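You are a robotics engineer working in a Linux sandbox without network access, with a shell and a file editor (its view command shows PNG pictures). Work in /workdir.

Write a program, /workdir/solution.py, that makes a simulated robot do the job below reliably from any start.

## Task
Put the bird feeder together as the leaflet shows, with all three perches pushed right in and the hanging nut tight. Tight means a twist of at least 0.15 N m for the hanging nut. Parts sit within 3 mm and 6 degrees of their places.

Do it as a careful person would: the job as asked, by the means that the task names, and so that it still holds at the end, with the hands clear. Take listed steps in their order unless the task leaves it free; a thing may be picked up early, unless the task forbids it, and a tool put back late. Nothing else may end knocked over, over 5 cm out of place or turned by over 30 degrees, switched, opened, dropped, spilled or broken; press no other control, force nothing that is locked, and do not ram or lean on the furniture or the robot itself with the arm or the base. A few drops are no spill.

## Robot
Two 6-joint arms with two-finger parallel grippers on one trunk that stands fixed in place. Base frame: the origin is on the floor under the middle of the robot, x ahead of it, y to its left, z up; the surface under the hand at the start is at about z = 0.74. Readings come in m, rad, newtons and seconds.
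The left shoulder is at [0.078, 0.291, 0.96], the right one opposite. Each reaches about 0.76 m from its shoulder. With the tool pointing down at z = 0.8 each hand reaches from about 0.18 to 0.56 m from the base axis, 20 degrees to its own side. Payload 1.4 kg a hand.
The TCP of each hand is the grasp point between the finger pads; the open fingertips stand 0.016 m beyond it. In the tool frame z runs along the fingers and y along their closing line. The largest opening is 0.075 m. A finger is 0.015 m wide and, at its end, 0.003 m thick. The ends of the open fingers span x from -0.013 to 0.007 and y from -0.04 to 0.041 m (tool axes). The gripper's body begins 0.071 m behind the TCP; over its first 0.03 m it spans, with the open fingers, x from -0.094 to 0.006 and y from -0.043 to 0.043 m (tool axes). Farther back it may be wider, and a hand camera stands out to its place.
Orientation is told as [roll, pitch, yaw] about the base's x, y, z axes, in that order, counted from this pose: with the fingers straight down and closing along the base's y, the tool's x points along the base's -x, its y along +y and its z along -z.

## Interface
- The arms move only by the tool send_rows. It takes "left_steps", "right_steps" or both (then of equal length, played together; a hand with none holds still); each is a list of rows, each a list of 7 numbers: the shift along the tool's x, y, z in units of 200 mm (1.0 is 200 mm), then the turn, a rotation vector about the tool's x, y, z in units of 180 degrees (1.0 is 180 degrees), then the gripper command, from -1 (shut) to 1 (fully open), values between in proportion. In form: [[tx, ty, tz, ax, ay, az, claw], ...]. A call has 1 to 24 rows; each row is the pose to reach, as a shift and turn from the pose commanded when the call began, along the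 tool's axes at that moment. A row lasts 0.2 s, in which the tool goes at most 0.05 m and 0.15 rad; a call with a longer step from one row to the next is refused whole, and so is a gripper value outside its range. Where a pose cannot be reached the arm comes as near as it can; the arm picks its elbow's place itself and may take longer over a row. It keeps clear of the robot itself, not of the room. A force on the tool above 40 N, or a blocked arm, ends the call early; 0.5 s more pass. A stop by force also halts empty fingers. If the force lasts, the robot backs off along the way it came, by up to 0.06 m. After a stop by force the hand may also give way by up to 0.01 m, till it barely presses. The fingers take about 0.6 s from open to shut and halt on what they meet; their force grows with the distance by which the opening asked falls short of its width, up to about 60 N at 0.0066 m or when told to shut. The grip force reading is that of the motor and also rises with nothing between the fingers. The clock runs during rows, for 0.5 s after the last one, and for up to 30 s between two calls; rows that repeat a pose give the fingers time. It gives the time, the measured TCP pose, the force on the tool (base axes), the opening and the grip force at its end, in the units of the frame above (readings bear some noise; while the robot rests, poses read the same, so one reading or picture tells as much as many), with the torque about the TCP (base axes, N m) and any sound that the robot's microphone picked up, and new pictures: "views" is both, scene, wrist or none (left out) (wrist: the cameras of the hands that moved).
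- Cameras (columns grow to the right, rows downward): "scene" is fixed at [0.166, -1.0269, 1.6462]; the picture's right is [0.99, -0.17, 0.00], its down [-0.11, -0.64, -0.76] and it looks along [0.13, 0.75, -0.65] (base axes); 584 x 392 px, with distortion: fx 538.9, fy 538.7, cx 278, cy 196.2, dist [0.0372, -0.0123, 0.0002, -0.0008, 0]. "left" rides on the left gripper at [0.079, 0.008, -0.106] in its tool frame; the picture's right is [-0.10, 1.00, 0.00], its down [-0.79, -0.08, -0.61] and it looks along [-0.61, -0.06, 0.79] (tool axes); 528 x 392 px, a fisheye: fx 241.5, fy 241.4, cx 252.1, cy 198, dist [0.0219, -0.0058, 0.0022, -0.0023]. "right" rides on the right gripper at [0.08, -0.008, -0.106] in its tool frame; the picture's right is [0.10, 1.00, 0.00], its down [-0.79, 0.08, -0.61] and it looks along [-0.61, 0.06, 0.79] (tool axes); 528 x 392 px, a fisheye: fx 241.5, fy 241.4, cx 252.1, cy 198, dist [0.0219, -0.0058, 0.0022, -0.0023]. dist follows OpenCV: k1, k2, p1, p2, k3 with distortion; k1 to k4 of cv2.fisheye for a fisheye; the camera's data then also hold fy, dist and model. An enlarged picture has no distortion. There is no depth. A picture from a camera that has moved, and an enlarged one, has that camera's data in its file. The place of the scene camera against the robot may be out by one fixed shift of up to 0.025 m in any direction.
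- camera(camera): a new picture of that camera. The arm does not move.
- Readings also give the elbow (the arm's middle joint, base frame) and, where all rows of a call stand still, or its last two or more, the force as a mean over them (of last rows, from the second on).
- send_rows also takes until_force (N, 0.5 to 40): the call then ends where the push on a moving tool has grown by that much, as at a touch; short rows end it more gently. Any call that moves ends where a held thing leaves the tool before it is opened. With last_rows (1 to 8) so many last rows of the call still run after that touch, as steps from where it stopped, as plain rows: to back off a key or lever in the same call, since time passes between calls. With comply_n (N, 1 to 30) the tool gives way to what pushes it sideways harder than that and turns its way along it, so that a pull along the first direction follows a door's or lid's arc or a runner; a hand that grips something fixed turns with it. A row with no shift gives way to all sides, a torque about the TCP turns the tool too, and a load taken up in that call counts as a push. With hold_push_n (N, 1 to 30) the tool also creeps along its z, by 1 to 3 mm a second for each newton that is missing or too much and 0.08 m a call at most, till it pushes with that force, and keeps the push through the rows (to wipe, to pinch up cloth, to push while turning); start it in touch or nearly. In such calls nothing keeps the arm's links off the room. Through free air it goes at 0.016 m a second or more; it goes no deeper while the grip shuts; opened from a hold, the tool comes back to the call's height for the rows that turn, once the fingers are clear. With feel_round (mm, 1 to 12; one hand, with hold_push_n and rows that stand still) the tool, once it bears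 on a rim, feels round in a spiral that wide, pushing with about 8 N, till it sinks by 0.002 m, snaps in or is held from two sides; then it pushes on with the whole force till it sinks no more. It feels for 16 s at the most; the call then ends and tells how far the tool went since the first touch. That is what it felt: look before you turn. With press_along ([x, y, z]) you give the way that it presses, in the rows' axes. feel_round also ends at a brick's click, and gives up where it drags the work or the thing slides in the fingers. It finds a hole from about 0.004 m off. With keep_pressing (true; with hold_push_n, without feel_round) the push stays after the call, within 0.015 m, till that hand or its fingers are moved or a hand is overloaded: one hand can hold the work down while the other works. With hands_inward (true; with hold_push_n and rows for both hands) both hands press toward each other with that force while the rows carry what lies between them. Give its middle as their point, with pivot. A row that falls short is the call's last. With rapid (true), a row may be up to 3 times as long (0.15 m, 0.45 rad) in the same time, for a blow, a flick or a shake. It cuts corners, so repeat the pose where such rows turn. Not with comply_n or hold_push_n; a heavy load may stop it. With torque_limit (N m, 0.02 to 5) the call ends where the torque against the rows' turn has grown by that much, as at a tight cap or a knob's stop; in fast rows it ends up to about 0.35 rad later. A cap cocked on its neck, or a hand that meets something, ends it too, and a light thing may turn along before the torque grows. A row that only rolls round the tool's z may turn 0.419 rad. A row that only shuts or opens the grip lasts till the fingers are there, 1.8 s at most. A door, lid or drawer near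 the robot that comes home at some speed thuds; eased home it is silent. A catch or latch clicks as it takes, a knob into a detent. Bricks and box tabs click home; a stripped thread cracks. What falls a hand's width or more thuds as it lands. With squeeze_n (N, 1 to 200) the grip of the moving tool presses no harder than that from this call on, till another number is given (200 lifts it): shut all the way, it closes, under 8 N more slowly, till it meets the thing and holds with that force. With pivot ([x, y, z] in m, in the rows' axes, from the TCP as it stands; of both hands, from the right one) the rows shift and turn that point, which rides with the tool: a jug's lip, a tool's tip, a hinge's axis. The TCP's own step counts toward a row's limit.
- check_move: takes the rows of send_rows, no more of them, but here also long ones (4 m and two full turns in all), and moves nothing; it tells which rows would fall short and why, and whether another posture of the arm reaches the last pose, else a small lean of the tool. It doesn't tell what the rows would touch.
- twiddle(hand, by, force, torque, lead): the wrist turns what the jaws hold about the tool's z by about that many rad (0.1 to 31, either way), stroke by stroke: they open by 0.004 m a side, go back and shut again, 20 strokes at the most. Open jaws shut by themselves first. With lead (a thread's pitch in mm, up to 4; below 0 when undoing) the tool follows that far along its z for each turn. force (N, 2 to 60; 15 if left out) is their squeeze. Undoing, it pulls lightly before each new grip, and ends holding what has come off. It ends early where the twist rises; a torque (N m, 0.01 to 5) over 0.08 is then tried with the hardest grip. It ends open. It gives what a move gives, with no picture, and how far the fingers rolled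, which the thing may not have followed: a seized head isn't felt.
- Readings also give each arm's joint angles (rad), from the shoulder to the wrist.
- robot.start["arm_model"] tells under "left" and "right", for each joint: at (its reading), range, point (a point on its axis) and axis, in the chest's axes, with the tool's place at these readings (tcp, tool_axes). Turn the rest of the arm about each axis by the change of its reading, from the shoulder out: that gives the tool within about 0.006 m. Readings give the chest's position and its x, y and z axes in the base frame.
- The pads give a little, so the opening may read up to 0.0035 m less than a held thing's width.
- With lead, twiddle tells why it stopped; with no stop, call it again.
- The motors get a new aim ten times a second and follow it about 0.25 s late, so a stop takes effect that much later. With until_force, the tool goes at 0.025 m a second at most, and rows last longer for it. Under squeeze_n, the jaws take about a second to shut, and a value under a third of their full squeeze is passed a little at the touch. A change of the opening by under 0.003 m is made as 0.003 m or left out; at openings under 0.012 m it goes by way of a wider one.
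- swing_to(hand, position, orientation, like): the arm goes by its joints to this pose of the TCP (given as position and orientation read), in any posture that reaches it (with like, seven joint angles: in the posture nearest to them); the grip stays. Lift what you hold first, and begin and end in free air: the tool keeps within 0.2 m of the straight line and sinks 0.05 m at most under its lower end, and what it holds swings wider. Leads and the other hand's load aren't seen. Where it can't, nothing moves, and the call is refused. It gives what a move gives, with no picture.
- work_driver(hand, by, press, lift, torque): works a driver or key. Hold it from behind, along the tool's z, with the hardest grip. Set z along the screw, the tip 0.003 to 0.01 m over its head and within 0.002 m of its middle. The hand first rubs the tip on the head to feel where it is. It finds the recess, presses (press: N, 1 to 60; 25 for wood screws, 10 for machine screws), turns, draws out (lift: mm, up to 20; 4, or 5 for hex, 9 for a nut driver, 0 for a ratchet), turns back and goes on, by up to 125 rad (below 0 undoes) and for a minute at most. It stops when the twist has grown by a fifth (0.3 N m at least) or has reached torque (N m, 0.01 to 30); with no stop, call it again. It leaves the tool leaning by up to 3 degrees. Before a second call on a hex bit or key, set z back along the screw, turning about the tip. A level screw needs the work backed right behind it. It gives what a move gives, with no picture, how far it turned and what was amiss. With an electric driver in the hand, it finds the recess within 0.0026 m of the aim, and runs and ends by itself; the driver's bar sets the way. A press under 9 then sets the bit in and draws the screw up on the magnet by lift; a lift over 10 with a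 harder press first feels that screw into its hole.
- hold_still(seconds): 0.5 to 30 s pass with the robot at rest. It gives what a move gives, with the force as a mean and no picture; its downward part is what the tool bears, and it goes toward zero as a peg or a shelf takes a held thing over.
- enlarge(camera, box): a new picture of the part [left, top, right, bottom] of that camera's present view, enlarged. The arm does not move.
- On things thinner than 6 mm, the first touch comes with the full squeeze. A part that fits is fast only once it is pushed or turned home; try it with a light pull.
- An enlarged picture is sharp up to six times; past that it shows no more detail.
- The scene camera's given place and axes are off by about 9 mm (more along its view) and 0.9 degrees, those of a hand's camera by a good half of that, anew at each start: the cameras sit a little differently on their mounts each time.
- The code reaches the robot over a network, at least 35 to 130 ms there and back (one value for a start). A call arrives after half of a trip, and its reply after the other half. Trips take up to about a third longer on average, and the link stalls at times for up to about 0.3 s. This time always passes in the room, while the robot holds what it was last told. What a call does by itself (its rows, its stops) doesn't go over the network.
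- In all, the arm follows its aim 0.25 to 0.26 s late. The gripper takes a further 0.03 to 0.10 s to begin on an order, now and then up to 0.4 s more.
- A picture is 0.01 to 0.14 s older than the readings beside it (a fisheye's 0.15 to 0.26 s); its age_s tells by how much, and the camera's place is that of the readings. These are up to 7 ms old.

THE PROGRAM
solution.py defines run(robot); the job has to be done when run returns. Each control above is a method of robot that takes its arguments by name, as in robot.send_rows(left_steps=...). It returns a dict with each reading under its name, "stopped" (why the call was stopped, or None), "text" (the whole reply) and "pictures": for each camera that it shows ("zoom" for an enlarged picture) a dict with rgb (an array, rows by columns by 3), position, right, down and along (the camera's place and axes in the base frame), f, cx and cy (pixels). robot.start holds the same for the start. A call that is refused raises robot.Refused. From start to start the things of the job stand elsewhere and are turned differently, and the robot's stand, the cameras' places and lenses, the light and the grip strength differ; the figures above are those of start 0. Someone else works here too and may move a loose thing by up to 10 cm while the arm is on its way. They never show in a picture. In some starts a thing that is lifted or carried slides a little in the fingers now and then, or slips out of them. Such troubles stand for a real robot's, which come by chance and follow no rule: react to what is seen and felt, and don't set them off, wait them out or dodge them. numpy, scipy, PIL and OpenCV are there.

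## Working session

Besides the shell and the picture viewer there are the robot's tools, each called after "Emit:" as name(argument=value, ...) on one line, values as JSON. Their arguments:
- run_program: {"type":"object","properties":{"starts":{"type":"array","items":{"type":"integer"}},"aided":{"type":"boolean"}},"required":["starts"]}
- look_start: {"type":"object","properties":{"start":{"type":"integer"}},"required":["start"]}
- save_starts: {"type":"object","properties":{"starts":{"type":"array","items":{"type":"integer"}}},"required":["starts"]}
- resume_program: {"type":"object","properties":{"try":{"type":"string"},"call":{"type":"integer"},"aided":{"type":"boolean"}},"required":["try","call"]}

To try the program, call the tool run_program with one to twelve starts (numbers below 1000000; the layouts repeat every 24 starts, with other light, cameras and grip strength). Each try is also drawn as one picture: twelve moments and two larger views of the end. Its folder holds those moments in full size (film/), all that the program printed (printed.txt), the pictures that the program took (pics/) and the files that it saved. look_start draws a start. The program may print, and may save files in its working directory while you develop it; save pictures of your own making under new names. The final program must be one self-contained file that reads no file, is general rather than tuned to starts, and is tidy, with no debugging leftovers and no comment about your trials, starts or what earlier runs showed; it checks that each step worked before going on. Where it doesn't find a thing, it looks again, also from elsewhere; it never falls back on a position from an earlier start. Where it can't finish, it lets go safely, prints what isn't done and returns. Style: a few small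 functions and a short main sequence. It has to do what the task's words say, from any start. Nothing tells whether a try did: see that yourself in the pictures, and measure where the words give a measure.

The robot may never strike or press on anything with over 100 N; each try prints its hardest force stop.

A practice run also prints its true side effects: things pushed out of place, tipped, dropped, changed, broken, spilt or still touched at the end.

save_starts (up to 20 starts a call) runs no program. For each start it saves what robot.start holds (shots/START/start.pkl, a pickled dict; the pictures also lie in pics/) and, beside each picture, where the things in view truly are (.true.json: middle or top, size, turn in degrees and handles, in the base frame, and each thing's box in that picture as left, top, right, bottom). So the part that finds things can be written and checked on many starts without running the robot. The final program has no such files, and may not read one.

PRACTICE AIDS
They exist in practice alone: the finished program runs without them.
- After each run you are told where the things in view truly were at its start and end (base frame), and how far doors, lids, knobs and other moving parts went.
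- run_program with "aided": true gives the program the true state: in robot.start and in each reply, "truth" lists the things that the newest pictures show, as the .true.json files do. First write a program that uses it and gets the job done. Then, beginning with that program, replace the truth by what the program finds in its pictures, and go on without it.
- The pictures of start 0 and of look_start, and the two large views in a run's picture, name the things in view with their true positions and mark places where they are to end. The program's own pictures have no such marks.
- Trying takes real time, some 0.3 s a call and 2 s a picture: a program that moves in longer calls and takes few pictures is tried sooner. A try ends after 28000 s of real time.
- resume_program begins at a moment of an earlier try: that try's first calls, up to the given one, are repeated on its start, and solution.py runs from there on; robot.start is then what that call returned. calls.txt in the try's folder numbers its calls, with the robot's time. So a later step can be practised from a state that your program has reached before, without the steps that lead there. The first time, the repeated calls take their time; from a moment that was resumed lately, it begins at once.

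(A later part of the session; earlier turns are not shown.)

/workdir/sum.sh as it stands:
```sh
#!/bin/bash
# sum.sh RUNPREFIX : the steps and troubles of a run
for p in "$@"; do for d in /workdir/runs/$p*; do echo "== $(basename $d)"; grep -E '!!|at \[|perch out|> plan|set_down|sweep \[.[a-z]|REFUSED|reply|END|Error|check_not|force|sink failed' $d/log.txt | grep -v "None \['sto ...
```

```bash
cd /workdir; cat src/g_perch.py
```

```text
# ---------------------------------------------------------------- fitting parts

HOME, MOUTH = 30 * MM, 48 * MM                     # how far out a tenon's tip is when home, and a socket's mouth
OVER = ROD_TOP + 7 * MM

# Heights over the board at which a part meets its fit, is let go, and sits.
HEIGHTS = {kind: array(heights) * MM for kind, heights in {
    CONE: (182, 52, 13.5), COLLAR: (26, 13.5, 13.5), TUBE: (72.5, 63.5, 63.5), ROOF: (168, 139.5, 139.5),
    NUT: (182, 178, 178)}.items()}
NUT_SEAT, PITCH = 172.3 * MM, 1 * MM
EYE_GRIP = Grip(tip_grips(25, (0, -10), pi / 2), spin(Z, angles(24)), 5.1, 40, 35)


def doubt_across(part, base):
    """How unsure the part's place against its base is, across its own axis."""
    rows = (both(part.pose).T @ part.seen_from(base))[:2]
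    return np.sqrt(np.linalg.eigvalsh(rows @ part.belief.cov @ rows.T).max())


def enter(track, meet, depth, marks):
    """Brings a held part onto or into its base at this height, and so much deeper. It looks at the part and at
    these marks, with the other hand too if need be; where the part bears on a rim, it backs off and tries again."""
    arm, part, eyes = track.arm, track.part, [track.arm]
    for attempt in range(5):
        track.settle(meet + 0.007, 1.5 * MM)
        allow_slide(part, 1)
        seen = []
        for eye in eyes:
            look(eye, part)
            seen += [look(eye, mark) for mark in marks]
        if attempt in (1, 3) or attempt == 0 and (doubt_across(part, track.base) > 0.6 * MM or not any(seen)):
            arm.other.grip(0)
            point = apply(track.base.pose @ track.frame, Z * (meet + 0.007))
            if watch_across(arm.other, point, part.pose[:3, 2], 0.6 if part.kind is PERCH else 0.1):
                eyes = [arm, arm.other]
                seen += [look(arm.other, mark) for mark in marks]
                look(arm.other, part)
        if False in seen and not any(seen):
            raise Trouble("cannot see the feeder")
        track.settle(meet + 0.003, 0.7 * MM)
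        if track.sink(meet - depth) or track.wiggle(meet - depth) or track.probe(meet + 0.003, meet - depth):
            return
        arm.bench.dish.loosen(spread(1, 1, 0, 0, 0, 1))
    raise Trouble("the %s does not go in" % part.kind.name)


def confirm(arm, part, marks):
    """Looks at a part on the feeder, from elsewhere too if need be; tells whether it is where it is believed.
    A perch is looked at from its side."""
    axis = part.pose[:3, 2] * (part.kind is PERCH)
    for steep in (0.7, 0.4) if axis.any() else (None, 0.7, 0.3):
        if steep is None or watch(arm, part.middle, lambda joints, ways, distances: -3 * (
                abs(ways @ axis) + abs(ways[:, 2] - steep) + abs(distances - 0.22)) - 0.2 * norm(joints - arm.joints)):
            if [look(arm, thing) for thing in marks + [part]][-1]:
                return True
    return False


def check_seat(arm, part, marks, limits):
    """Makes sure that a part is within these limits of its seat, where it is believed, and gives how far off it is.
    One that was felt to go home need not show there, if it shows nowhere else."""
    base, seat, felt = part.parent, part.local, part.known
    part.known = True
    if not confirm(arm, part, marks):
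        part.lose()
        if not sweep(arm.bench, [part]):
            if not felt:
                raise Trouble("cannot find the " + part.kind.name)
            part.place(base, seat, spread(1, 1, 1, 2, 2, 5))
        part.attach(base)
    off = inv(seat) @ part.local
    askew = off[2, 2] < np.cos(9 * DEG) or part.kind is COLLAR and abs(wrap(turned(Z, X, off[:3, 0]), COLLAR.period)) > 7 * DEG
    part.known, part.strayed = True, bool(askew or (abs(off[:3, 3]) > limits).any())
    if part.strayed:
        part.attach(None)
        raise Trouble("the %s is not in its place" % part.kind.name)
    return off[:3, 3]


def plan_perch(bench, perch, detour):
    taken = [other.local[:3, 2] for other in bench.perches if other.parent is bench.collar]
    way = shift(Z, array([MOUTH + 0.012, HOME]))
    return best((*plan_carry(bench, perch, bench.collar.pose @ socket @ way, detour), socket)
                for socket in SOCKETS if all(axis @ socket[:3, 2] < 0.5 for axis in taken))


def fit_perch(bench, perch):
    collar = bench.collar
    if perch.parent is not collar:
        arm, hold, socket = prepare(bench, perch, lambda detour: plan_perch(bench, perch, detour))
        pick(arm, perch, hold)
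        track = Track(arm, perch, collar, socket, [MOUTH + 0.012, HOME])
        watch_near(arm, collar.middle + 0.02 * Z, track.tool(MOUTH))
        if not any([look(arm, part) for part in (collar, bench.dish)]):
            raise Trouble("cannot see the feeder")
        arm.travel(track.tool(MOUTH + 0.017))
        with suppress(Slip):
            enter(track, MOUTH, MOUTH - HOME - 0.004, [collar, bench.dish])
            arm.glide(track.tool(HOME), 0.25, 0 * Z)
            arm.press(-4 * perch.pose[:3, 2])
        let_go(arm, perch, collar)
        if is_home(arm, perch, socket):
            return
    push_home(bench, perch)


def is_home(arm, perch, socket):
    """Measures whether a perch that has just been pushed is right in."""
    bench = arm.bench
    perch.place(bench.collar, socket @ shift(Z, HOME), spread(0.4, 0.4, 3, 3, 3, 0.1), socket @ shift(Z, MOUTH - 0.004))
    bench.dish.loosen(spread(1.5, 1.5, 0, 0, 0, 1))
    return check_seat(arm, perch, [bench.collar], array([4, 4, 15]) * MM)[2] < 2 * MM


def beyond(perch, gap):
    return frame(apply(perch.pose, Z * (74 * MM + gap)))


def plan_push(bench, perch):
    """The mark, the arm, and the tool's pose against the fingertips, for pushing on the end of a perch."""
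    inward = -perch.pose[:3, 2]
    tools = hand_poses(0 * Z, angles(18), np.arange(-0.9, 0.7, 0.25), (-0.5, 0, 0.5)) @ shift(Z, -0.01)
    tools = tools[(tools[:, :3, 2] @ inward > -0.3) & (tools[:, :3, 0] @ inward > -0.4)]
    marks = [arm.rate(array([beyond(perch, 0.02), beyond(perch, 0)]) @ tools[:, None], [0], perch) for arm in bench.arms]
    return best((row.max(), arm, tools[row.argmax()]) for row, arm in zip(marks, bench.arms))


def push_home(bench, perch):
    """Pushes on the end of a perch with shut fingertips; the perches fit loosely, and work their way out in time."""
    mark, arm, tool = plan_push(bench, perch)
    arm.grip(0)
    if mark > 0:
        arm.travel(beyond(perch, 0.02) @ tool)
        if not any([look(arm, part) for part in (bench.dish, perch)]):
            raise Trouble("cannot see the feeder")
        arm.settle(beyond(perch, 0.013) @ tool, 2 * MM)
        arm.glide(shift(Z, MM) @ beyond(perch, -2.5 * MM) @ tool, 0.15)
        arm.glide(beyond(perch, 0.02) @ tool)
    if not is_home(arm, perch, max(SOCKETS, key=lambda socket: socket[:3, 2] @ perch.local[:3, 2])):
        raise Trouble("a perch does not go right in")


def plan_stack(bench, part, detour):
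    return plan_carry(bench, part, bench.dish.pose @ shift(Z, np.linspace(OVER, HEIGHTS[part.kind][1], 3)), detour)


def plan_turning(bench):
    """The mark, the arm, and the tool's pose against the nut at the start of half a turn clockwise."""
    way = bench.dish.pose @ shift(Z, HEIGHTS[NUT][2]) @ spin(Z, -np.linspace(0, pi, 7))
    rated = [(rate_ways(arm, bench.nut, way, EYE_GRIP.poses, EYE_GRIP), arm) for arm in bench.arms]
    return best((marks.max(), arm, chain(EYE_GRIP.turns, EYE_GRIP.poses)[marks.argmax()]) for marks, arm in rated)


def last_steps(bench):
    """How well the nut can be put on and turned, and the perches be pushed, where the feeder stands."""
    mark = min(1, 2 * plan_turning(bench)[0])
    for perch in bench.perches:
        mark = mark and min(mark, 3 * plan_push(bench, perch)[0])
    return mark and min(mark, 8 * plan_stack(bench, bench.nut, 0.2)[0])


def stack(bench, part):
    dish, (meet, stop, seat) = bench.dish, HEIGHTS[part.kind]
    if part.rides_on(dish):
        return
    arm, hold = prepare(bench, part, lambda detour: plan_stack(bench, part, detour),
                        lambda: last_steps(bench) if part is bench.roof else 1)
    if part is bench.collar:
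        find_lugs(arm)
    pick(arm, part, hold)
    base = bench.collar if part is bench.tube else dish
    track = Track(arm, part, base, shift(Z, -FLOOR * (base is not dish)), np.linspace(OVER, stop, 3))
    marks = [other for other in (bench.collar, bench.roof, dish) if other.rides_on(dish)]
    watch_near(arm, bench.rod.pose[:3, 3] - 0.06 * Z, track.tool(OVER))
    if not any([look(arm, other) for other in marks + [bench.rod]]):
        raise Trouble("cannot see the feeder")
    arm.travel(track.tool(OVER + 0.006))
    try:
        with suppress(Slip):
            lower(track, marks)
    except Trouble:
        arm.glide(track.tool(OVER + 0.006))
        raise
    let_go(arm, part, base)
    turn = turned(Z, X, part.local[:3, 0]) if part is bench.nut else turned(Z, X, track.frame[:3, 0])
    part.place(base, frame(track.frame[:3, 3] + Z * seat, Z * turn), spread(0.6, 0.6, 2, 1.5, 1.5, 3))
    check_seat(arm, part, marks[-1:], 4.5 * MM)


def lower(track, marks):
    """Brings a held part from over the rod down to where it is let go."""
    arm, part, (meet, stop, _) = track.arm, track.part, HEIGHTS[track.part.kind]
    if meet < 0.1:
        allow_slide(part, 1)
        look(arm, part)
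        arm.glide(track.tool(meet + 0.025))
    enter(track, meet, min(meet - stop, 0.012), marks + [arm.bench.rod] * int(meet > 0.1))
    if stop < meet - 0.013:
        park(arm.other)
        arm.glide(track.tool(stop + 0.008), 0.3)
        if not track.sink(stop):
            raise Trouble("the %s does not go down" % part.kind.name)


def follow_feeder(arm):
    """Finds by the perches how far the feeder has been turned clockwise, short of a third of a turn."""
    dish, before, picture = arm.bench.dish, arm.bench.dish.local, photograph(arm)
    dish.loosen(spread(1, 1, 0, 0, 0, 3))
    for perch in arm.bench.perches:
        perch.loosen(spread(0, 0, 0.7, 0, 0, 0))
    for dish.local in before @ spin(Z, -angles(30)[:10]):
        if any(measure(arm, perch, picture) for perch in arm.bench.perches):
            return turned(Z, dish.local[:3, 0], before[:3, 0])
    dish.local = before
    return 0.0


def tighten(bench, nut):
    """Turns the nut by its eye, half a turn at a time, until the wrist feels it tight or the heavy feeder
    turns along; then bears that out, pressing the feeder down harder."""
    dish, (mark, arm, first) = bench.dish, plan_turning(bench)
    if mark == 0:
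        raise Trouble("cannot reach the nut's eye")

    def tool(turn):
        return dish.pose @ shift(Z, nut.local[2, 3]) @ spin(Z, -turn) @ first

    def reached(pose):
        return turned(Z, pose[:3, 1], tool(pi / 2)[:3, 1]) + pi / 2

    def swing(turn, **options):
        return arm.follow(arm.joints_for(tool(np.linspace(reached(arm.pose), turn, 40))), **options)

    arm.grip(EYE_GRIP.gap)
    way = arm.way_out(tool(np.linspace(0, pi, 7)))
    arm.travel(arm.pose_at(way[-1]))
    if not [look(arm, part) for part in (nut, bench.roof)][-1]:
        raise Trouble("cannot see the feeder")
    arm.follow(arm.way_out([tool(reached(arm.pose))])[::-1], 0.3)
    stops = 0
    for _ in range(18):
        start = (turned(Z, nut.local[:3, 0], first[:3, 1]) + 0.3) % pi - 0.3
        swing(start)
        look(arm, bench.roof)
        arm.settle(tool(start), 1.2 * MM)
        arm.grip(0, EYE_GRIP.squeeze)
        if not EYE_GRIP.holds(arm):
            raise Trouble("missed the nut's eye")
        stopped = swing(min(pi, start + 0.7) if stops else pi, push=-(10 if stops else 4) * Z, torque_limit=0.3)
        turn = reached(arm.pose) - start
        arm.grip(EYE_GRIP.gap)
        dragged = follow_feeder(arm)
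        first, height = spin(Z, dragged) @ first, max(nut.local[2, 3] - PITCH * turn / 2 / pi, NUT_SEAT)
        nut.place(dish, frame(Z * height, Z * (turned(Z, X, first[:3, 1]) - start - turn)), spread(0.2, 0.2, 1, 0.2, 0.2, 5))
        stops = (stops + 1) * (stopped or dragged > 20 * DEG)
        if stops == 2:
            break
    way = arm.way_out(tool(np.linspace(0, pi, 7)))
    swing(reached(arm.pose_at(way[0])))
    arm.follow(way, 0.3)
    confirm(arm, nut, [bench.roof])
    if stops < 2 or nut.local[2, 3] > NUT_SEAT + 2.5 * MM:
        raise Trouble("the nut does not get tight")
```

```bash
cd /workdir; cat src/d_arm.py
```

```text
# ---------------------------------------------------------------- moving

ARMS_APART = 0.035                                 # the robot itself keeps its arms about this far from each other
JOINT_CHOICES = np.arange(1, 64)[:, None] >> np.arange(6) & 1
STIFFNESS = array([80, 80, 80, 10, 10, 10])        # of the joints, in N m per rad


class Arm(Hand):
    """Drives one arm. `aim` is where its motors are told to be; they stick within `friction` of it."""

    def __init__(self, bench, side):
        super().__init__(bench.belief, bench.robot.start, side)
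        self.bench, self.claw, self.outward = bench, 1.0, 1 if side == "left" else -1
        self.read(tool_pose(bench.robot.start, side))
        self.aim, self.friction = self.joints, array([3, 8, 5.5, 6, 6.5, 6]) / 1000
        self.gripped, self.burden = 0.0, 0.0       # the width and the weight of what it holds
        self.force = np.zeros(3)                   # on the tool, beyond that weight
        self.shunned = []                          # postures in which the present step went wrong

    @property
    def other(self):
        return next(arm for arm in self.bench.arms if arm is not self)

    @property
    def held(self):
        return [part for part in self.bench.parts if part.known and part.rides_on(self)]

    def send(self, aims, loaded, **options):
        """Plays joint aims as rows, and tells whether a limit ended them. Only a load keeps a long lead."""
        way = np.vstack([self.aim, *aims])
        poses = self.linkage.forward(way + self.strain(way, self.burden * Z))
        steps = twist_between(SAME, inv(poses[0]) @ poses[1:])
        rows = np.c_[steps[:, :3] / 0.2, steps[:, 3:] / pi, np.full(len(steps), self.claw)].tolist()
        try:
            reply = self.bench.robot.send_rows(**{self.side + "_steps": rows}, **options)
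        except self.bench.robot.Refused as why:
            self.aim = self.joints
            raise Trouble("a move was refused: %s" % why)
        self.read(tool_pose(reply, self.side))
        self.gap, self.force = reply[self.side + "_finger_gap"], reply[self.side + "_force"] + self.burden * Z
        fell_short = "out of reach" in reply["text"]
        lead = (aims[-1] - self.joints) * (not reply["stopped"] and not fell_short)
        self.aim = self.joints + (lead if loaded else np.clip(lead, -self.friction, self.friction))
        for part in self.held:
            if part.parent is self and (self.gap < 0.6 * self.gripped or "left the tool" in reply["text"]):
                self.burden = 0
                part.lose()
                raise Slip("the %s slipped out" % part.kind.name)
        if fell_short and np.ptp(way, axis=0).any():
            raise Trouble("the %s arm did not get there" % self.side)
        if reply["stopped"] and not options.keys() & {"torque_limit", "until_force"}:
            raise Trouble("the %s arm was stopped: %s" % (self.side, reply["stopped"]))
        return bool(reply["stopped"])

    def strain(self, joints, force):
        """How far ahead each joint has to be aimed for the fingertips to push with this force."""
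        return self.linkage.screws(joints, 0.01 * Z)[..., :3] @ force / STIFFNESS

    def efforts(self, path):
        """How many rows each step of a path of joint angles takes at the top speed."""
        steps = twist_between(self.linkage.forward(path[:-1]), self.linkage.forward(path[1:]))
        return np.max([norm(steps[:, :3]) / 0.04, norm(steps[:, 3:]) / 0.12, abs(np.diff(path, axis=0)).max(1) / 0.17], 0)

    def follow(self, path, pace=1.0, push=None, rows=1, **options):
        """Follows a dense path of joint angles at a share of the top speed, aiming ahead by each joint's friction.
        Where it is to touch something, `push` is the force on that. Tells whether a limit ended the move."""
        if not np.isfinite(path).all():
            raise Trouble("the %s arm cannot reach" % self.side)
        clock = np.r_[0, np.cumsum(self.efforts(path) / pace + 1e-9)]
        count = max(int(clock[-1]) + 1, rows)
        ticks = np.r_[0.4, np.arange(1, count), count - 0.4, count] if count > 1 else np.ones(1)
        marks = np.stack([np.interp(np.r_[0, ticks] / count * clock[-1], clock, joint) for joint in path.T], 1)
        lead, aims = self.aim - self.joints, [self.aim]
        for before, joints in zip(marks, marks[1:]):
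            lead = np.where(abs(joints - before) > 0.0007, np.sign(joints - before) * self.friction, lead)
            step = array([aims[-1], joints + lead + (0 if push is None else self.strain(joints, push))])
            aims += list(np.linspace(*step, int(self.efforts(step)[0] / 1.15) + 2)[1:])
        aims = aims[1:] + aims[-1:] * (3 if count > 3 else 1)
        return any(self.send(aims[first:first + 22], push is not None or first + 22 < len(aims), **options)
                   for first in range(0, len(aims), 22))

    def line(self, goal):
        """The joint angles along the straight way to this pose."""
        path = self.joints_for(nudge(self.pose, np.linspace(0, 1, 25)[:, None] * twist_between(self.pose, goal)))
        return np.vstack([self.joints, path[1:]])

    def glide(self, goal, pace=0.4, push=None):
        self.follow(self.line(goal), pace, push)

    def press(self, force):
        self.send([self.aim + share * self.strain(self.joints, force) for share in (0.3, 0.6, 1, 1)], True)

    def rebalance(self, force):
        """Adds this force for good, without moving."""
        aim = self.aim
        self.press(force)
        self.aim = aim

    def bear(self, weight):
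        """Takes up or gives back a weight on the spot, as the soft joints would else sag or spring back."""
        if weight != self.burden:
            self.rebalance((weight - self.burden) * Z)
        self.burden = weight

    def settle(self, goal, within=MM, point=np.zeros(3), axis=Z):
        """Glides to a pose, and trims until this point of the tool is close to its place, above all across the axis.
        As each joint that moves lands a little off, it moves only those that are worth it.
        Where it meets something firm, it eases off and stays."""
        weights = np.diag([1, 1, 1, 0.04, 0.04, 0.04]) - np.pad(0.55 * np.outer(axis, axis), (0, 3))
        stuck = 0
        for attempt in range(8):
            miss = weights @ twist_between(self.pose @ frame(point), goal @ frame(point))
            if norm(miss) < within * (1 + 0.06 * attempt) or stuck == 2:
                return
            rates = weights @ self.linkage.screws(self.joints, point).T * JOINT_CHOICES[:, None]
            turns = np.linalg.pinv(rates) @ miss
            costs = norm((rates @ turns[..., None])[..., 0] - miss) ** 2 + (rates ** 2).sum((1, 2)) * 0.003 ** 2
            start, lead = self.joints, self.aim - self.joints
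            path = self.line(goal) if norm(miss) > 4 * MM else array([start, start + turns[costs.argmin()]])
            self.follow(path, 0.4)
            if norm(self.force) > 12:
                return self.rebalance(0.8 * self.force)
            left = weights @ twist_between(self.pose @ frame(point), goal @ frame(point))
            stuck = (stuck + 1) * (left @ miss > 0.7 * miss @ miss)
            way = np.sign(path[-1] - start) * (abs(path[-1] - start) > 0.0007)
            short = np.clip((path[-1] - self.joints) * way, -0.01, 0.01) * (way * lead < 0)
            self.friction = np.clip(self.friction + 0.1 * short, 0.001, 0.016)

    def grip(self, gap, squeeze=30):
        """Opens the fingers to this gap, or shuts them with this force."""
        self.claw = float(np.clip(2 * gap / OPEN - 1, -1, 1))
        self.send([self.aim] * (3 if gap else 6), not gap, squeeze_n=squeeze)

    def balls(self, joints, gaps):
        """Spheres round hand and arm, some room to spare included: their centres for each posture, and radii."""
        links = frame(self.values[:3]) @ self.linkage.links(joints + self.bias(joints))
        finger = np.vstack([FINGER_BALLS + [0, gap / 2, 0, 0] for gap in gaps])
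        hand = np.vstack([finger, finger * [1, -1, 1, 1], PALM_BALLS + [0, 0, 0, 0.002]])
        points, wrist = self.linkage.points, self.linkage.wrist
        forward = unit(points[4] - wrist)
        centres = [apply(links[:, 1], np.linspace(points[1], points[2], 4)[1:3]),
                   apply(links[:, 2], np.linspace(points[2], points[3], 5)),
                   apply(links[:, 3], array([wrist + 0.068 * forward, points[3] + 0.045 * forward])),
                   apply(links[:, 5] @ self.linkage.tool, hand[:, :3])]
        return np.concatenate(centres, 1), np.r_[np.full(9, 0.052), hand[:, 3]]

    def clearance(self, joints, gaps=None, part=None):
        """For each posture, the least room round this arm with what it holds, or with these gaps at this part."""
        centres, radii = self.balls(joints, gaps or [self.gap])
        if self.held and part is None:
            skin = apply(inv(self.pose), np.vstack([apply(held.pose, held.kind.skin) for held in self.held]))
            centres = np.concatenate([centres, apply(self.pose_at(joints), skin)], 1)
            radii = np.r_[radii, np.zeros(len(skin))]
        room = np.minimum(self.bench.distance(centres, self.held + [part]), self.other.distance(centres) - ARMS_APART)
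        upper_arm, offsets = centres[:, 1:2] - centres[:, :1], centres[:, 7:] - centres[:, :1]
        shares = np.clip((offsets * upper_arm).sum(-1) / norm(upper_arm) ** 2, -1, 2)
        room[:, 7:] = np.minimum(room[:, 7:], norm(offsets - shares[..., None] * upper_arm) - 0.044)
        return (room - radii).min(1)

    def distance(self, points):
        """How far points are from this arm."""
        centres, radii = self.balls(self.joints[None], [self.gap])
        return (cdist(centres[0], points.reshape(-1, 3)) - radii[:, None]).min(0).reshape(points.shape[:-1])

    def leeway(self, joints):
        """How far each posture is from the joints' limits and from a stretched elbow."""
        low, high = self.linkage.limits.T
        return np.nan_to_num(np.minimum(np.minimum(joints - low, high - joints).min(-1), 0.43 * joints[..., 2] ** 2), nan=-1)

    def way_out(self, poses):
        """The freest short path away from one of these poses: up, back along the fingers, or toward the shoulder."""
        paths = []
        for pose in poses:
            back, home = -pose[:3, 2], unit((self.linkage.points[0] - pose[:3, 3]) * [1, 1, 0])
            paths += [self.joints_for(shift(unit(way), np.linspace(0, 0.045, 16)) @ pose)
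                      for way in (Z, back, Z + back, 3 * Z + home, Z + home)]
        paths = [path for path in paths if self.leeway(path).min() > 0]
        if not paths:
            raise Trouble("the %s arm has no way out" % self.side)
        return max(paths, key=lambda path: np.minimum(self.clearance(path[::3]), 0.004).sum()
                   + 0.02 * min(self.leeway(path).min(), 0.1))

    def withdraw(self):
        self.follow(self.way_out([self.pose]), 0.4)

    def rate(self, poses, gaps, part, slack=0.0):
        """Marks from 0 to 1 for each row of stations: 0 if one is out of reach or touches something.
        A plan that is under way may have some slack."""
        joints = self.joints_for(poses.reshape(-1, 4, 4)).reshape(poses.shape[:-2] + (6,))
        marks = np.clip((self.leeway(joints).min(-1) - 0.04 + 5 * slack) / 0.3, 0, 1) ** 0.5
        marks *= abs(np.diff(np.nan_to_num(joints), axis=-2)).max((-1, -2), initial=0) < 1
        for posture in self.shunned:
            marks *= 1 - 0.85 * np.exp(-(norm(np.nan_to_num(joints) - posture).min(-1) / 0.4) ** 2)
        for station in range(poses.shape[-3])[::-1]:
            alive = marks > 0
            if alive.any():
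                room = self.clearance(joints[alive, station], gaps, part)
                marks[alive] *= np.clip((room - 0.002 + slack) / 0.01, 0, 1) ** 0.4
        return marks

    def levelled(self, joints, ups, heights=None):
        """These postures with the tool leant so that these directions in it point up, and at these heights."""
        poses = self.pose_at(joints)
        poses[:, :3, :3] = rot(np.cross((poses[:, :3, :3] @ ups[..., None])[..., 0], Z)) @ poses[:, :3, :3]
        if heights is not None:
            poses[:, 2, 3] = heights
        return self.joints_for(poses)

    def route(self, goal, room, scatter):
        """The legs of a way to these joint angles that keeps this room, or as much as its ends allow; or None.
        What is held stays level if it is to end so."""
        ends, dice = array([self.joints, goal]), self.bench.dice
        tips, tight = self.pose_at(ends), self.clearance(ends) - 0.002
        level = self.held and norm(tips[0, 2, :3] - tips[1, 2, :3]) < 0.2

        def is_free(path):
            away = cdist(self.pose_at(path)[:, :3, 3], tips[:, :3, 3])
            return self.clearance(path) >= np.minimum((tight + 0.15 * away).min(1), room)

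        def between(a, b):
            path = np.linspace(a, b, int(abs(a - b).max() / 0.025) + 2)
            rows = np.linspace(*self.pose_at(array([a, b]))[:, 2], len(path))
            return self.levelled(path, unit(rows[:, :3]), rows[:, 3]) if level else path

        def is_open(a, b):
            path = between(a, b)
            return self.leeway(path).min() > min(self.leeway(ends).min() - 0.005, 0.05) and is_free(path).all()

        if is_open(*ends):
            return [between(*ends)]
        mixed = ends[0] + dice.uniform(0, 1, (600, 6)) * (ends[1] - ends[0]) + dice.normal(0, scatter, (600, 6))
        for _ in range(2 * bool(level)):
            mixed = self.levelled(mixed[self.leeway(mixed) > 0], tips[0, 2, :3])
        nodes = np.vstack([self.joints_for(chain(shift(Z, 0.015 * np.arange(1, 9) ** 1.33), tips)), mixed])
        nodes = nodes[self.leeway(nodes) > 0.07]
        nodes = np.vstack([ends, nodes[is_free(nodes)][:90]])
        cost, proven = cdist(nodes, nodes) + 0.2, set()
        for _ in range(400):
            before, way = dijkstra(cost, indices=0, return_predecessors=True)[1], [1]
            while before[way[0]] >= 0:
                way.insert(0, before[way[0]])
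            if len(way) == 1:
                break
            for a, b in set(zip(way, way[1:])) - proven:
                if not is_open(nodes[a], nodes[b]):
                    cost[a, b] = cost[b, a] = 0
                    break
                proven.add((a, b))
            else:
                return [between(nodes[a], nodes[b]) for a, b in zip(way, way[1:])]
        return None

    def travel(self, goal):
        """Goes to a pose through free air."""
        if not self.try_travel(goal):
            self.shunned.append(np.nan_to_num(self.joints_for(goal)))
            raise Trouble("no free way for the %s arm" % self.side)

    def try_travel(self, goal):
        joints = self.joints_for(goal)
        possible = self.leeway(joints) > 0 and self.clearance(joints[None])[0] > -0.008
        for room, scatter in ((0.02, 0.3), (0.015, 0.6), (0.01, 0.2)) * int(possible):
            if legs := self.route(joints, room, scatter):
                for leg in legs:
                    self.follow(leg, 0.7 if self.held else 1)
                return True
        return False


class Bench:
    """The robot, its arms, the parts, and the room round them."""
    PLATFORM = array([(-0.2, -0.44, 0.80), (0.168, 0.44, 0.862)])
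    POST = array([(-0.025, -0.025, 0.8), (0.025, 0.025, 1.6)])
    SIDES = 0.56

    def __init__(self, robot):
        self.robot, self.belief, self.dice = robot, Belief(), np.random.default_rng(0)
        self.parts = [Part(self.belief, kind) for kind in (DISH, ROOF, COLLAR, CONE, TUBE, PERCH, PERCH, PERCH, NUT)]
        self.dish, self.roof, self.collar, self.cone, self.tube, *self.perches, self.nut = self.parts
        self.rod, self.lugs = Part(self.belief, ROD, self.dish, shift(Z, ROD_TOP)), Part(self.belief, LUGS, self.dish)
        self.arms = self.left, self.right = Arm(self, "left"), Arm(self, "right")
        self.cradles = [Part(self.belief, CRADLES) for _ in self.perches]
        self.board = array([(0.17, -0.5), (0.7, 0.5)])
        self.calibrated = False                    # until then, the arms stay above all parts
        self.good = 0.15                           # a plan with this mark is not worth moving things for

    def outside(self, points):
        """How far points are beyond the board's edge."""
        return (abs(points[..., :2] - self.board.mean(0)) - np.ptp(self.board, axis=0) / 2).max(-1)

    def ground(self, points):
        """The height of the board, or of the table beside it, under these points."""
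        return np.interp(self.outside(points), (-0.005, 0.012), (BOARD, TABLE))

    def room(self, points):
        """How far points are from the ground, the robot, the side tables, and the leaflet behind the board."""
        (x, y, z), foot = points.T, self.board[1, 0] + 0.015 if self.calibrated else 0.515
        for u, v, _ in (part.middle for part in self.parts if part.known and part.strayed):
            foot = np.maximum(foot, u + 0.03 - 3 * (y - v) ** 2)
        leaflet = np.maximum(0.9 * (foot - x) + 0.43 * (z - BOARD), z - 1.01)
        robot = [norm(points - np.clip(points, *corners)) for corners in (self.PLATFORM, self.POST)]
        floor = self.ground(points) if self.calibrated else BOARD + ROD_TOP
        return np.min([z - floor + 0.0015, leaflet, np.maximum(self.SIDES - abs(y), z - 0.98), *robot], 0)

    def distance(self, points, ignored=(), room=True):
        """How far points are from the parts and cradles where they were last seen, and from the room.
        Long distances come out too short."""
        cylinders = [(part.pose @ pose, *sizes) for part in self.parts + self.cradles
                     if part not in ignored for pose, *sizes in part.kind.bulk]
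        shape, points = points.shape[:-1], points.reshape(-1, 3)
        least = self.room(points) if room else np.full(len(points), np.inf)
        for pose, radius, low, high, bore in cylinders:
            away = cdist(apply(pose, Z[None] * (low + high) / 2), points)[0] - np.hypot(radius, (high - low) / 2)
            near = np.flatnonzero(away < np.minimum(least, 0.075))
            u, v, w = apply(inv(pose), points[near]).T
            out, beyond = np.maximum(np.hypot(u, v) - radius, bore - np.hypot(u, v)), np.maximum(low - w, w - high)
            away[near] = np.where((out > 0) & (beyond > 0), np.hypot(out, beyond), np.maximum(out, beyond))
            least = np.minimum(least, away)
        return least.reshape(shape)
```

```bash
cd /workdir; cat src/e_look.py
```

```text
# ---------------------------------------------------------------- finding the parts

AGREE = 0.55


def margin(arm, part):
    """How far from its believed place a part may show to this camera."""
    jacobian = part.seen_from(arm.camera)[:3]
    return 0.006 + 2.5 * np.sqrt(np.linalg.eigvalsh(jacobian @ arm.belief.cov @ jacobian.T).max())


def photograph(arm, part=None):
    """A picture from the hand's camera, enlarged on where the part may be; None if that is out of view."""
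    if part is None:
        data = arm.bench.robot.camera(camera=arm.side)["pictures"][arm.side]
    else:
        points = apply(inv(arm.camera.pose) @ part.pose, part.kind.skin)
        usable = arm.lens.shows(points) & (unit(points)[:, 2] > 0.55)
        if usable.mean() < 0.4:
            return None
        pixels = arm.lens.pixels(points[usable])
        border = (margin(arm, part) / norm(points[usable]) * arm.lens.focal[0])[:, None]
        low, high = (pixels - border).min(0), (pixels + border).max(0)
        half = np.clip((high - low).max() / 2, 44, 150)
        middle = np.clip((low + high) / 2, half, arm.lens.size - half - 1)
        corners = np.r_[middle - half, middle + half].astype(int).tolist()
        data = arm.bench.robot.enlarge(camera=arm.side, box=corners)["pictures"]["zoom"]
    picture = Picture(data)
    arm.read(picture.read_pose @ inv(arm.mount))
    return picture


def blockers(arm, part=None):
    """The solids that may hide the part from this camera, with their poses in the camera's frame."""
    found = [solid for hand in arm.bench.arms if part is not hand.tips for solid in hand.solids()]
    found.append(([Hull(box(*arm.bench.PLATFORM.T / MM))], SAME))
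    eye, whole = arm.camera.pose[:3, 3], part.parent if part in (arm.bench.rod, arm.bench.lugs) else part
    for other in arm.bench.parts:
        if other.known and other is not whole and not other.kind.clear:
            if part is None or norm(np.cross(other.middle - eye, unit(part.middle - eye))) < (
                    other.kind.radius + 1.5 * part.kind.radius):
                found.append((other.kind.solids, other.pose))
    return [(solids, inv(arm.camera.pose) @ pose) for solids, pose in found]


def turnings(pose, kind):
    """Stacks of the poses that come from turning this one about the vertical."""
    middle, period = apply(pose, kind.middle), kind.period if abs(pose[2, 2]) > 0.98 else 2 * pi
    turns = frame(middle, np.outer(np.arange(-18, 18) * period / 36, Z)) @ frame(-middle) @ pose
    return np.split(turns, 2) if period else [turns[:1]]


def measure(arm, part, picture, turning=()):
    """Finds the part in the picture near where it is believed, or in any turn of some poses, and updates the belief.
    Tells whether it is there, or gives None if too little of it can show."""
    camera, kind, hiding = arm.camera.pose, part.kind, blockers(arm, part)
    crop = Crop(picture, kind, inv(camera) @ part.pose, margin(arm, part))

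    def expected():
        rows, sight = both(camera).T @ part.seen_from(arm.camera), apply(inv(camera), part.middle)
        to_origin = lever((inv(camera) @ part.pose)[:3, 3] - sight)
        noise = to_origin @ np.diag(np.repeat([0.12 * MM, 0.15 * MM / kind.radius], 3) ** 2) @ to_origin.T
        noise[:3, :3] += np.outer(sight, sight) * 0.004 ** 2
        return rows, rows @ arm.belief.cov @ rows.T + noise

    def trial(start):
        part.local = start
        prior, (jacobian, doubt) = inv(camera) @ part.pose, expected()
        _, pose, left_open = scan(crop, kind, prior[None], doubt, hiding)
        pose, information, agreement = fit(crop, kind, sift(crop, kind, pose, left_open, hiding), prior, doubt, hiding)
        return agreement, start, jacobian, doubt, twist_between(prior, pose), information

    before = part.local
    starts = [before @ inv(part.pose) @ stack[scan(crop, kind, inv(camera) @ stack, expected()[1], hiding)[0]]
              for pose in turning for stack in turnings(pose, kind)]
    agreement, start, jacobian, doubt, twist, information = best(map(trial, starts or [before]))
    surprise, moved = twist @ solve(doubt, twist), both(camera) @ twist * [1, 1, 0, 0, 0, 0]
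    if agreement > AGREE and 12 < surprise < 25 and not part.parent:        # the part was moved; the arm is not to blame
        part.loosen(np.outer(moved, moved))
        agreement, start, jacobian, doubt, twist, information = trial(start)
    seen = bool(agreement > AGREE and twist @ solve(doubt, twist) < 25)
    part.local = start if seen else before
    if seen:
        arm.belief.update(jacobian, doubt, twist, information)
    return seen if information.any() else None


def look(arm, part):
    """Measures a part in a new picture; if it isn't as believed, allows that it or the arm is a little off."""
    picture = photograph(arm, part)
    seen = picture and measure(arm, part, picture)
    if seen is False and part in arm.bench.parts:
        before = arm.belief.cov.copy()
        arm.loosen(np.diag(np.r_[np.zeros(arm.PLAY.start), 4 * arm.PLAY_SIZE] ** 2))
        part.loosen(spread(4, 4, 4, 6, 6, 6) if part.parent else spread(12, 12, 0, 0, 0, 8 * bool(part.kind.period)))
        seen = measure(arm, part, photograph(arm, part) or picture, [part.pose] * (not part.parent and part.kind is not DISH))
        if not seen:
            arm.belief.cov = before
    return seen


def likely_places(arm, part, picture):
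    """The two places at which the picture best shows a part's colour: on the arm's half of the board, or,
    for a part that has strayed, also beside the board, in the dish, and below where it was last."""
    bench, kind = arm.bench, part.kind
    height = 0.015 if kind is DISH else apply(kind.rest, kind.middle)[2]
    hiding = [(solids, pose) for solids, pose in blockers(arm) if not part.strayed or solids is not DISH.solids]
    colour, outside = from_above(picture, arm.camera.pose, height, hiding, bench.board), bench.outside(GRID)
    spots = colour_spots(colour, bench.board, kind, part.strayed | (outside > -0.015))
    ignored = [other for other in bench.parts if other.rides_on(part) or not other.known] + bench.cradles
    if part.strayed:
        spots *= np.clip(0.8 - 5 * outside, 0, 1)
        spots += 0.3 * np.exp(-(norm(GRID - part.middle[:2]) / 0.04) ** 2)
        ignored.append(bench.dish)
    else:
        spots[(outside > 0.05) | (GRID[..., 1] * arm.outward < -0.01 - kind.radius)] = 0
    spots[bench.distance(np.dstack([GRID, np.full(spots.shape, BOARD + 0.015)]), ignored, False) < 0.006] = 0
    for _ in range(2):
        if spots.max() > 0.12:
            yield (place := GRID.reshape(-1, 2)[spots.argmax()])
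            spots[norm(GRID - place) < max(0.03, 0.7 * kind.radius)] = 0


def try_place(arm, part, place):
    """Tells whether a part shows near this place: at rest on the board, astride its edge, or anyhow if it has strayed."""
    bench, kind = arm.bench, part.kind
    part.rest(*place, spot_of(part.pose, kind)[2], 4 + 0.12 * kind.radius / MM)
    poses = [part.pose]
    if part.strayed:
        ground = bench.ground(place) + FLOOR * (norm(place - bench.dish.middle[:2]) < 0.06)
        poses = [frame((*place, ground)) @ kind.lying(tilt) for tilt in kind.falls]
        part.place(None, poses[0], spread(10, 10, 5, 7, 7, 10))
    if kind.rest is SAME and abs(bench.outside(place)) < 0.02 + 0.3 * kind.radius:
        poses.append(frame((*place, TABLE)) @ kind.lying(0.75 * (BOARD - TABLE) / kind.bulk[0][1]))
        part.loosen(spread(3, 3, 1.5, 3, 3, 0))
    aim_along(arm, part)
    close = photograph(arm, part)
    seen = bool(close and measure(arm, part, close, poses))
    part.strayed |= seen and len(poses) > 1 and bench.outside(part.middle) > -0.012
    return seen


def has_twin(bench, part):
    """Whether a like part is believed at the same place, so that one thing has been taken for both."""
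    return any(norm(other.middle - part.middle) < (0.011 if part.strayed or other.strayed else 0.02)
               for other in bench.parts if other.known and other.kind is part.kind and other is not part)


def examine(bench, part):
    """Makes out from close by how a part that has strayed lies; tells whether a look from another side bears it out."""
    arm, sides = nearest(bench, part), []
    park(arm.other)
    for _ in range(3):
        watch_over(arm, part.middle, sides)
        if sides and look(arm, part):
            return True
        if not try_place(arm, part, part.middle[:2]):
            break
        sides.append(unit(arm.camera.pose[:3, 3] - part.middle))
    return False


def search(arm, wanted):
    """Looks from where the hand is for those of these parts whose place isn't known."""
    picture = photograph(arm)
    for part in [part for part in wanted if not part.known]:
        last_seen, start = (part.parent, part.local), arm.joints
        for place in list(likely_places(arm, part, picture)):
            seen = try_place(arm, part, place) and (not part.strayed or examine(arm.bench, part))
            part.known = seen and not has_twin(arm.bench, part)
            if part.known:
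                break
            part.parent, part.local = last_seen
        if norm(arm.joints - start) > 0.01:
            picture = photograph(arm)


def aim_along(arm, part):
    """Notes that a part's place was read off this camera's picture, so that it shares the camera's errors."""
    change = np.eye(len(arm.belief.cov))
    carried = (lever(part.pose[:3, 3] - arm.camera.pose[:3, 3]) @ arm.camera.jacobian())[:3]
    sight = part.pose[:3, 3] - arm.camera.pose[:3, 3]
    change[part.errors][:2] += (carried - np.outer(sight / sight[2], carried[2]))[:2]
    arm.belief.cov = change @ arm.belief.cov @ change.T


def hand_poses(at, yaws, tilts, rolls=0.0):
    """Poses of the tool at a point; with a positive tilt the camera rises over that point."""
    return chain(frame(at), spin(Z, yaws), FINGERS_DOWN, spin(Y, tilts), spin(X, rolls))


def lookouts(arm):
    """Poses of the tool from which its camera overlooks the board; the arm parks at the first."""
    return [hand_poses((x, arm.outward * y, z), arm.outward * yaw, tilt)[0] for x, y, z, yaw, tilt in (
        (0.3, 0.33, 1.0, 0, -0.05), (0.38, 0.22, 1.04, -0.4, -0.35), (0.45, 0.33, 1.0, 0, -0.3),
        (0.3, 0.12, 1.0, -0.5, -0.05))]


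def park(*arms):
    """Takes arms to their side, as far as the way is free; twice, as one may first be in the other's way."""
    for arm in arms * len(arms):
        home = lookouts(arm)[0]
        if abs(arm.joints - arm.joints_for(home)).max() > 0.15:
            arm.try_travel(home)


def watch(arm, point, prefer, distances=(0.19, 0.25, 0.32)):
    """Brings the camera to see a point past the fingers, from the free place that gets the best mark for its joint
    angles, the way to the camera and its distance. Tells whether there was such a place."""
    if any(part.kind is ROOF for part in arm.held):
        sights = unit(array([(-0.04, 0, 1)]))
    else:
        sights = unit(array([(-0.25, 0, 1), (-0.7, 0.65, 0.75), (-0.7, -0.65, 0.75)]))[:3 if arm.gap < 0.02 else 1]
    aimed = frame(-arm.mount[:3, 3] - np.multiply.outer(distances, sights))
    poses = chain(hand_poses(point, angles(18), np.arange(-1.3, 0.61, 0.19), np.arange(-0.9, 1, 0.3)), aimed)
    joints, eyes = arm.joints_for(poses), (poses @ arm.mount)[:, :3, 3] - point
    leeway = arm.leeway(joints)
    marks = np.where(leeway > 0.1, prefer(np.nan_to_num(joints), unit(eyes), norm(eyes)) + np.minimum(leeway, 0.3), -99)
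    ranked = np.argsort(-marks)[:min((marks > -99).sum(), 1500)]
    sight_lines = point + eyes[ranked, None] * np.linspace(0.2, 0.9, 8)[:, None]
    room = arm.bench.distance(sight_lines, arm.held + arm.other.held, arm.bench.calibrated)
    open_view = (np.minimum(room, arm.other.distance(sight_lines)) / norm(sight_lines - point)).min(1, initial=0.25)
    marks = marks[ranked] + 5 * open_view
    ranked = ranked[np.argsort(-marks)[:(open_view > 0).sum()]]
    for batch in np.array_split(ranked, 10):
        free = batch[arm.clearance(joints[batch]) > 0.022] if len(batch) else []
        if len(free) and arm.try_travel(poses[free[0]]):
            return True
    return False


def watch_across(arm, point, axis, steep):
    """Brings the camera to see a point from close by, across this axis, and about this steeply from above."""
    return watch(arm, point, lambda joints, ways, distances: -abs(ways @ axis) - 0.5 * abs(ways[:, 2] - steep)
                 - 4 * distances - 0.05 * norm(joints - arm.joints))


def watch_near(arm, point, pose):
    """Brings the camera to see a point from a posture close to that for this pose, so that their errors are alike."""
    near = arm.joints_for(pose)
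    return watch(arm, point, lambda joints, ways, distances: -norm(joints - near) - 2 * distances)


def watch_over(arm, point, sides=()):
    """Brings the camera to see a point from half above, and not from these sides."""
    def prefer(joints, ways, distances):
        alike = (ways @ np.reshape(sides, (-1, 3)).T).max(1, initial=0.75)
        return -3 * abs(ways[:, 2] - 0.75) - 3 * abs(distances - 0.25) - 0.3 * norm(joints - arm.joints) - 6 * alike

    return watch(arm, point, prefer)


def nearest(bench, part):
    return min(bench.arms, key=lambda arm: norm(arm.linkage.points[0] - part.middle))


def sweep(bench, wanted):
    """Searches for these parts over where they were lost, from where the hands are, and from the lookouts;
    tells whether all were found."""
    for part in wanted:
        if part.strayed and not part.known and watch_over(arm := nearest(bench, part), part.middle):
            search(arm, [part])
    views = [(arm, None) for arm in bench.arms] + [(arm, pose) for arm in bench.arms for pose in lookouts(arm)[::-1]]
    for arm, pose in views:
        if all(part.known for part in wanted):
            break
        if pose is not None:
            park(arm.other)
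            arm.try_travel(pose)
        search(arm, wanted)
    return all(part.known for part in wanted)


def take_stock(bench, parts):
    """Looks whether those of these parts that are loose are still where they were, and finds those that aren't."""
    for part in parts:
        if part.known and part.parent is None:
            arm = min(bench.arms, key=lambda arm: norm(arm.pose[:3, 3] - part.middle))
            riders = [rider for rider in (bench.roof, bench.collar) if rider.parent is part]
            others = [(arm.other, part)] + [(arm, rider) for rider in riders]
            if look(arm, part) is False and not any(look(*pair) for pair in others) or has_twin(bench, part):
                part.lose()
    if not sweep(bench, parts):
        missing = [part for part in parts if not part.known]
        for part in missing:
            part.lose()
        raise Trouble("cannot find the " + missing[0].kind.name)


def calibrate(arm):
    """Looks at the dish from postures far apart, which shows the errors of the arm's joints and camera."""
    dish, visited = arm.bench.dish, [arm.joints]

    def novelty(joints, ways, distances):
        return cdist(joints, visited).min(1) - 0.25 * norm(joints - arm.joints) - 3 * distances - 9 * (ways[:, 2] < 0.6)

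    for _ in range(6):
        if watch(arm, dish.pose[:3, 3] + 0.02 * Z, novelty, (0.3, 0.34, 0.38)):
            visited.append(arm.joints)
            if look(arm, dish) is False:
                take_stock(arm.bench, [dish])


def outline_board(bench, greys):
    """Puts the board where these maps from above are grey, with other colours round it."""
    size = (BOARD_SIZE / 0.0025).astype(int)
    kernel = np.pad(np.ones(size), 12, constant_values=-2)
    score = cv2.filter2D(np.sign(np.sum(greys, 0)).astype(np.float32), -1, kernel, borderType=cv2.BORDER_CONSTANT)
    bench.board = GRID.reshape(-1, 2)[score.argmax()] + np.outer((-0.5, 0.5), BOARD_SIZE)


def survey(bench):
    """Learns the errors of both arms, and finds the board."""
    for arm in bench.arms:
        for pose in lookouts(arm)[:2] * (arm.claw == 1):
            arm.travel(pose)
            if look(arm, arm.tips):
                break
        arm.grip(0)
    take_stock(bench, [bench.dish])
    greys = []
    for arm in bench.arms:
        park(arm.other)
        calibrate(arm)
        for pose in lookouts(arm)[1::-1]:
            arm.travel(pose)
            colour = from_above(photograph(arm), arm.camera.pose, 0, blockers(arm), bench.board)
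            greys.append(np.where(norm(colour) < 0.25, 1.5, -1.0 * (colour[..., 0] < 9)))
    outline_board(bench, greys)


def find_parts(bench):
    """Finds all parts, and notes the cradles in which the perches lie."""
    take_stock(bench, bench.parts)
    bench.calibrated = True
    bench.perches.sort(key=lambda perch: norm(perch.middle - bench.dish.middle))
    for perch, cradles in zip(bench.perches, bench.cradles):
        cradles.place(perch, SAME, spread(0.1, 0.1, 0.1, 0.1, 0.1, 0.1))
        cradles.attach(None)
```

```bash
cd /workdir; N=70 W=150 ./sum.sh 081_start65
```

```text
== 081_start65
6  > sweep ['dish']
57  > sweep ['roof', 'collar', 'cone', 'tube', 'perch', 'perch', 'perch', 'nut']
85  > plan cone left 0.38 0s
126  > plan collar left 0.58 0s
171  > plan perch right 0.17 0s
203  sink failed
214  perch out 0.4
237  > set_down left dish [[0.0, 0.0, 1.0], [0.4, 0.0, 0.75]]
238  reply send_rows stopped in row 1 (left hand): the held thing left the tool; the commanded pose is now the measured one ['stopped in row 1 (left h
238  !! trouble: the dish slipped out
238  at [('attempt', 2020), ('do_step', 2011), ('fit_perch', 1802), ('prepare', 1705), ('arrange', 1670), ('set_down', 1623), ('travel', 1008), ('try_
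244  > sweep ['dish']
258  > set_down left dish [[0.0, 0.0, 1.0], [0.39, 0.01, 0.75]]
264  reply send_rows None ["left hand out of reach, approached as far as the arm can: row 1 (row 1: the arm can't take that pose from this posture; sh
270  > plan perch right 0.20 147s
311  perch out 0.3
331  > set_down left dish [[0.0, 0.0, 1.0], [0.32, -0.04, 0.75]]
332  reply send_rows stopped in row 18 (left hand): the held thing left the tool; the commanded pose is now the measured one ['stopped in row 18 (left
332  !! trouble: the dish slipped out
332  at [('attempt', 2020), ('do_step', 2011), ('fit_perch', 1802), ('prepare', 1705), ('arrange', 1670), ('set_down', 1623), ('travel', 1008), ('try_
337  > sweep ['dish']
348  > set_down right perch [[0.18, -0.98, 0.0], [0.29, -0.23, 0.76]]
359  > plan perch right 0.24 101s
391  reply send_rows None ["right hand out of reach, approached as far as the arm can: row 1 (row 1: the arm can't take that pose from this posture; s
395  perch out 1.2
401  > plan tube left 1.00 0s
412  reply send_rows stopped in row 15 (left hand): the held thing left the tool; the commanded pose is now the measured one ['heard: thud', 'stopped 
412  !! trouble: the tube slipped out
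412  at [('attempt', 2020), ('do_step', 2011), ('stack', 1886), ('watch_near', 1315), ('watch', 1301), ('try_travel', 1018), ('follow', 832), ('<genex
416  > sweep ['tube']
424  > plan tube left 1.00 0s
472  > plan roof right 0.75 0s
512  > plan nut right 0.34 0s
602  reply send_rows None ["right hand out of reach, approached as far as the arm can: row 1 (row 1: the arm can't take that pose from this posture; s
706  reply send_rows stopped in row 4 (right hand): the torque grew by the amount asked; the commanded pose is now the measured one ['stopped in row 4
706  force r [0.8, 0.7, 0.5] [-0.18, 0.0, 0.02]
735  perch out 3.7
735  !! trouble: a perch does not go right in
735  at [('attempt', 2020), ('do_step', 2011), ('fit_perch', 1816), ('push_home', 1852)]
748  perch out 2.6
748  !! trouble: a perch does not go right in
748  at [('attempt', 2020), ('do_step', 2011), ('fit_perch', 1816), ('push_home', 1852)]
761  perch out 0.5
778  perch out 3.6
778  !! trouble: a perch does not go right in
778  at [('attempt', 2020), ('do_step', 2011), ('fit_perch', 1816), ('push_home', 1852)]
795  perch out 3.1
795  !! trouble: a perch does not go right in
795  at [('attempt', 2020), ('do_step', 2011), ('fit_perch', 1816), ('push_home', 1852)]
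809  perch out 2.8
809  !! trouble: a perch does not go right in
809  at [('attempt', 2020), ('do_step', 2011), ('fit_perch', 1816), ('push_home', 1852)]
826  perch out 1.0
842  perch out -0.2
845  END 2465s {'send_rows': (524, 1819), 'enlarge': (280, 286), 'camera': (41, 40)} cpu 305
 845 1492.9    truth [('dish', 0.0, 0, 0), ('coll', 7.2, 13, 0), ('perc', 67.4, 26, 93), ('perc', 68.5, 26, 93), ('perc', 65.6, 26, 94), ('tube', 1.4, 63, 0), ('roof', 1.0, 139, 0), ('nut', 0.0, 172, 0)]
```

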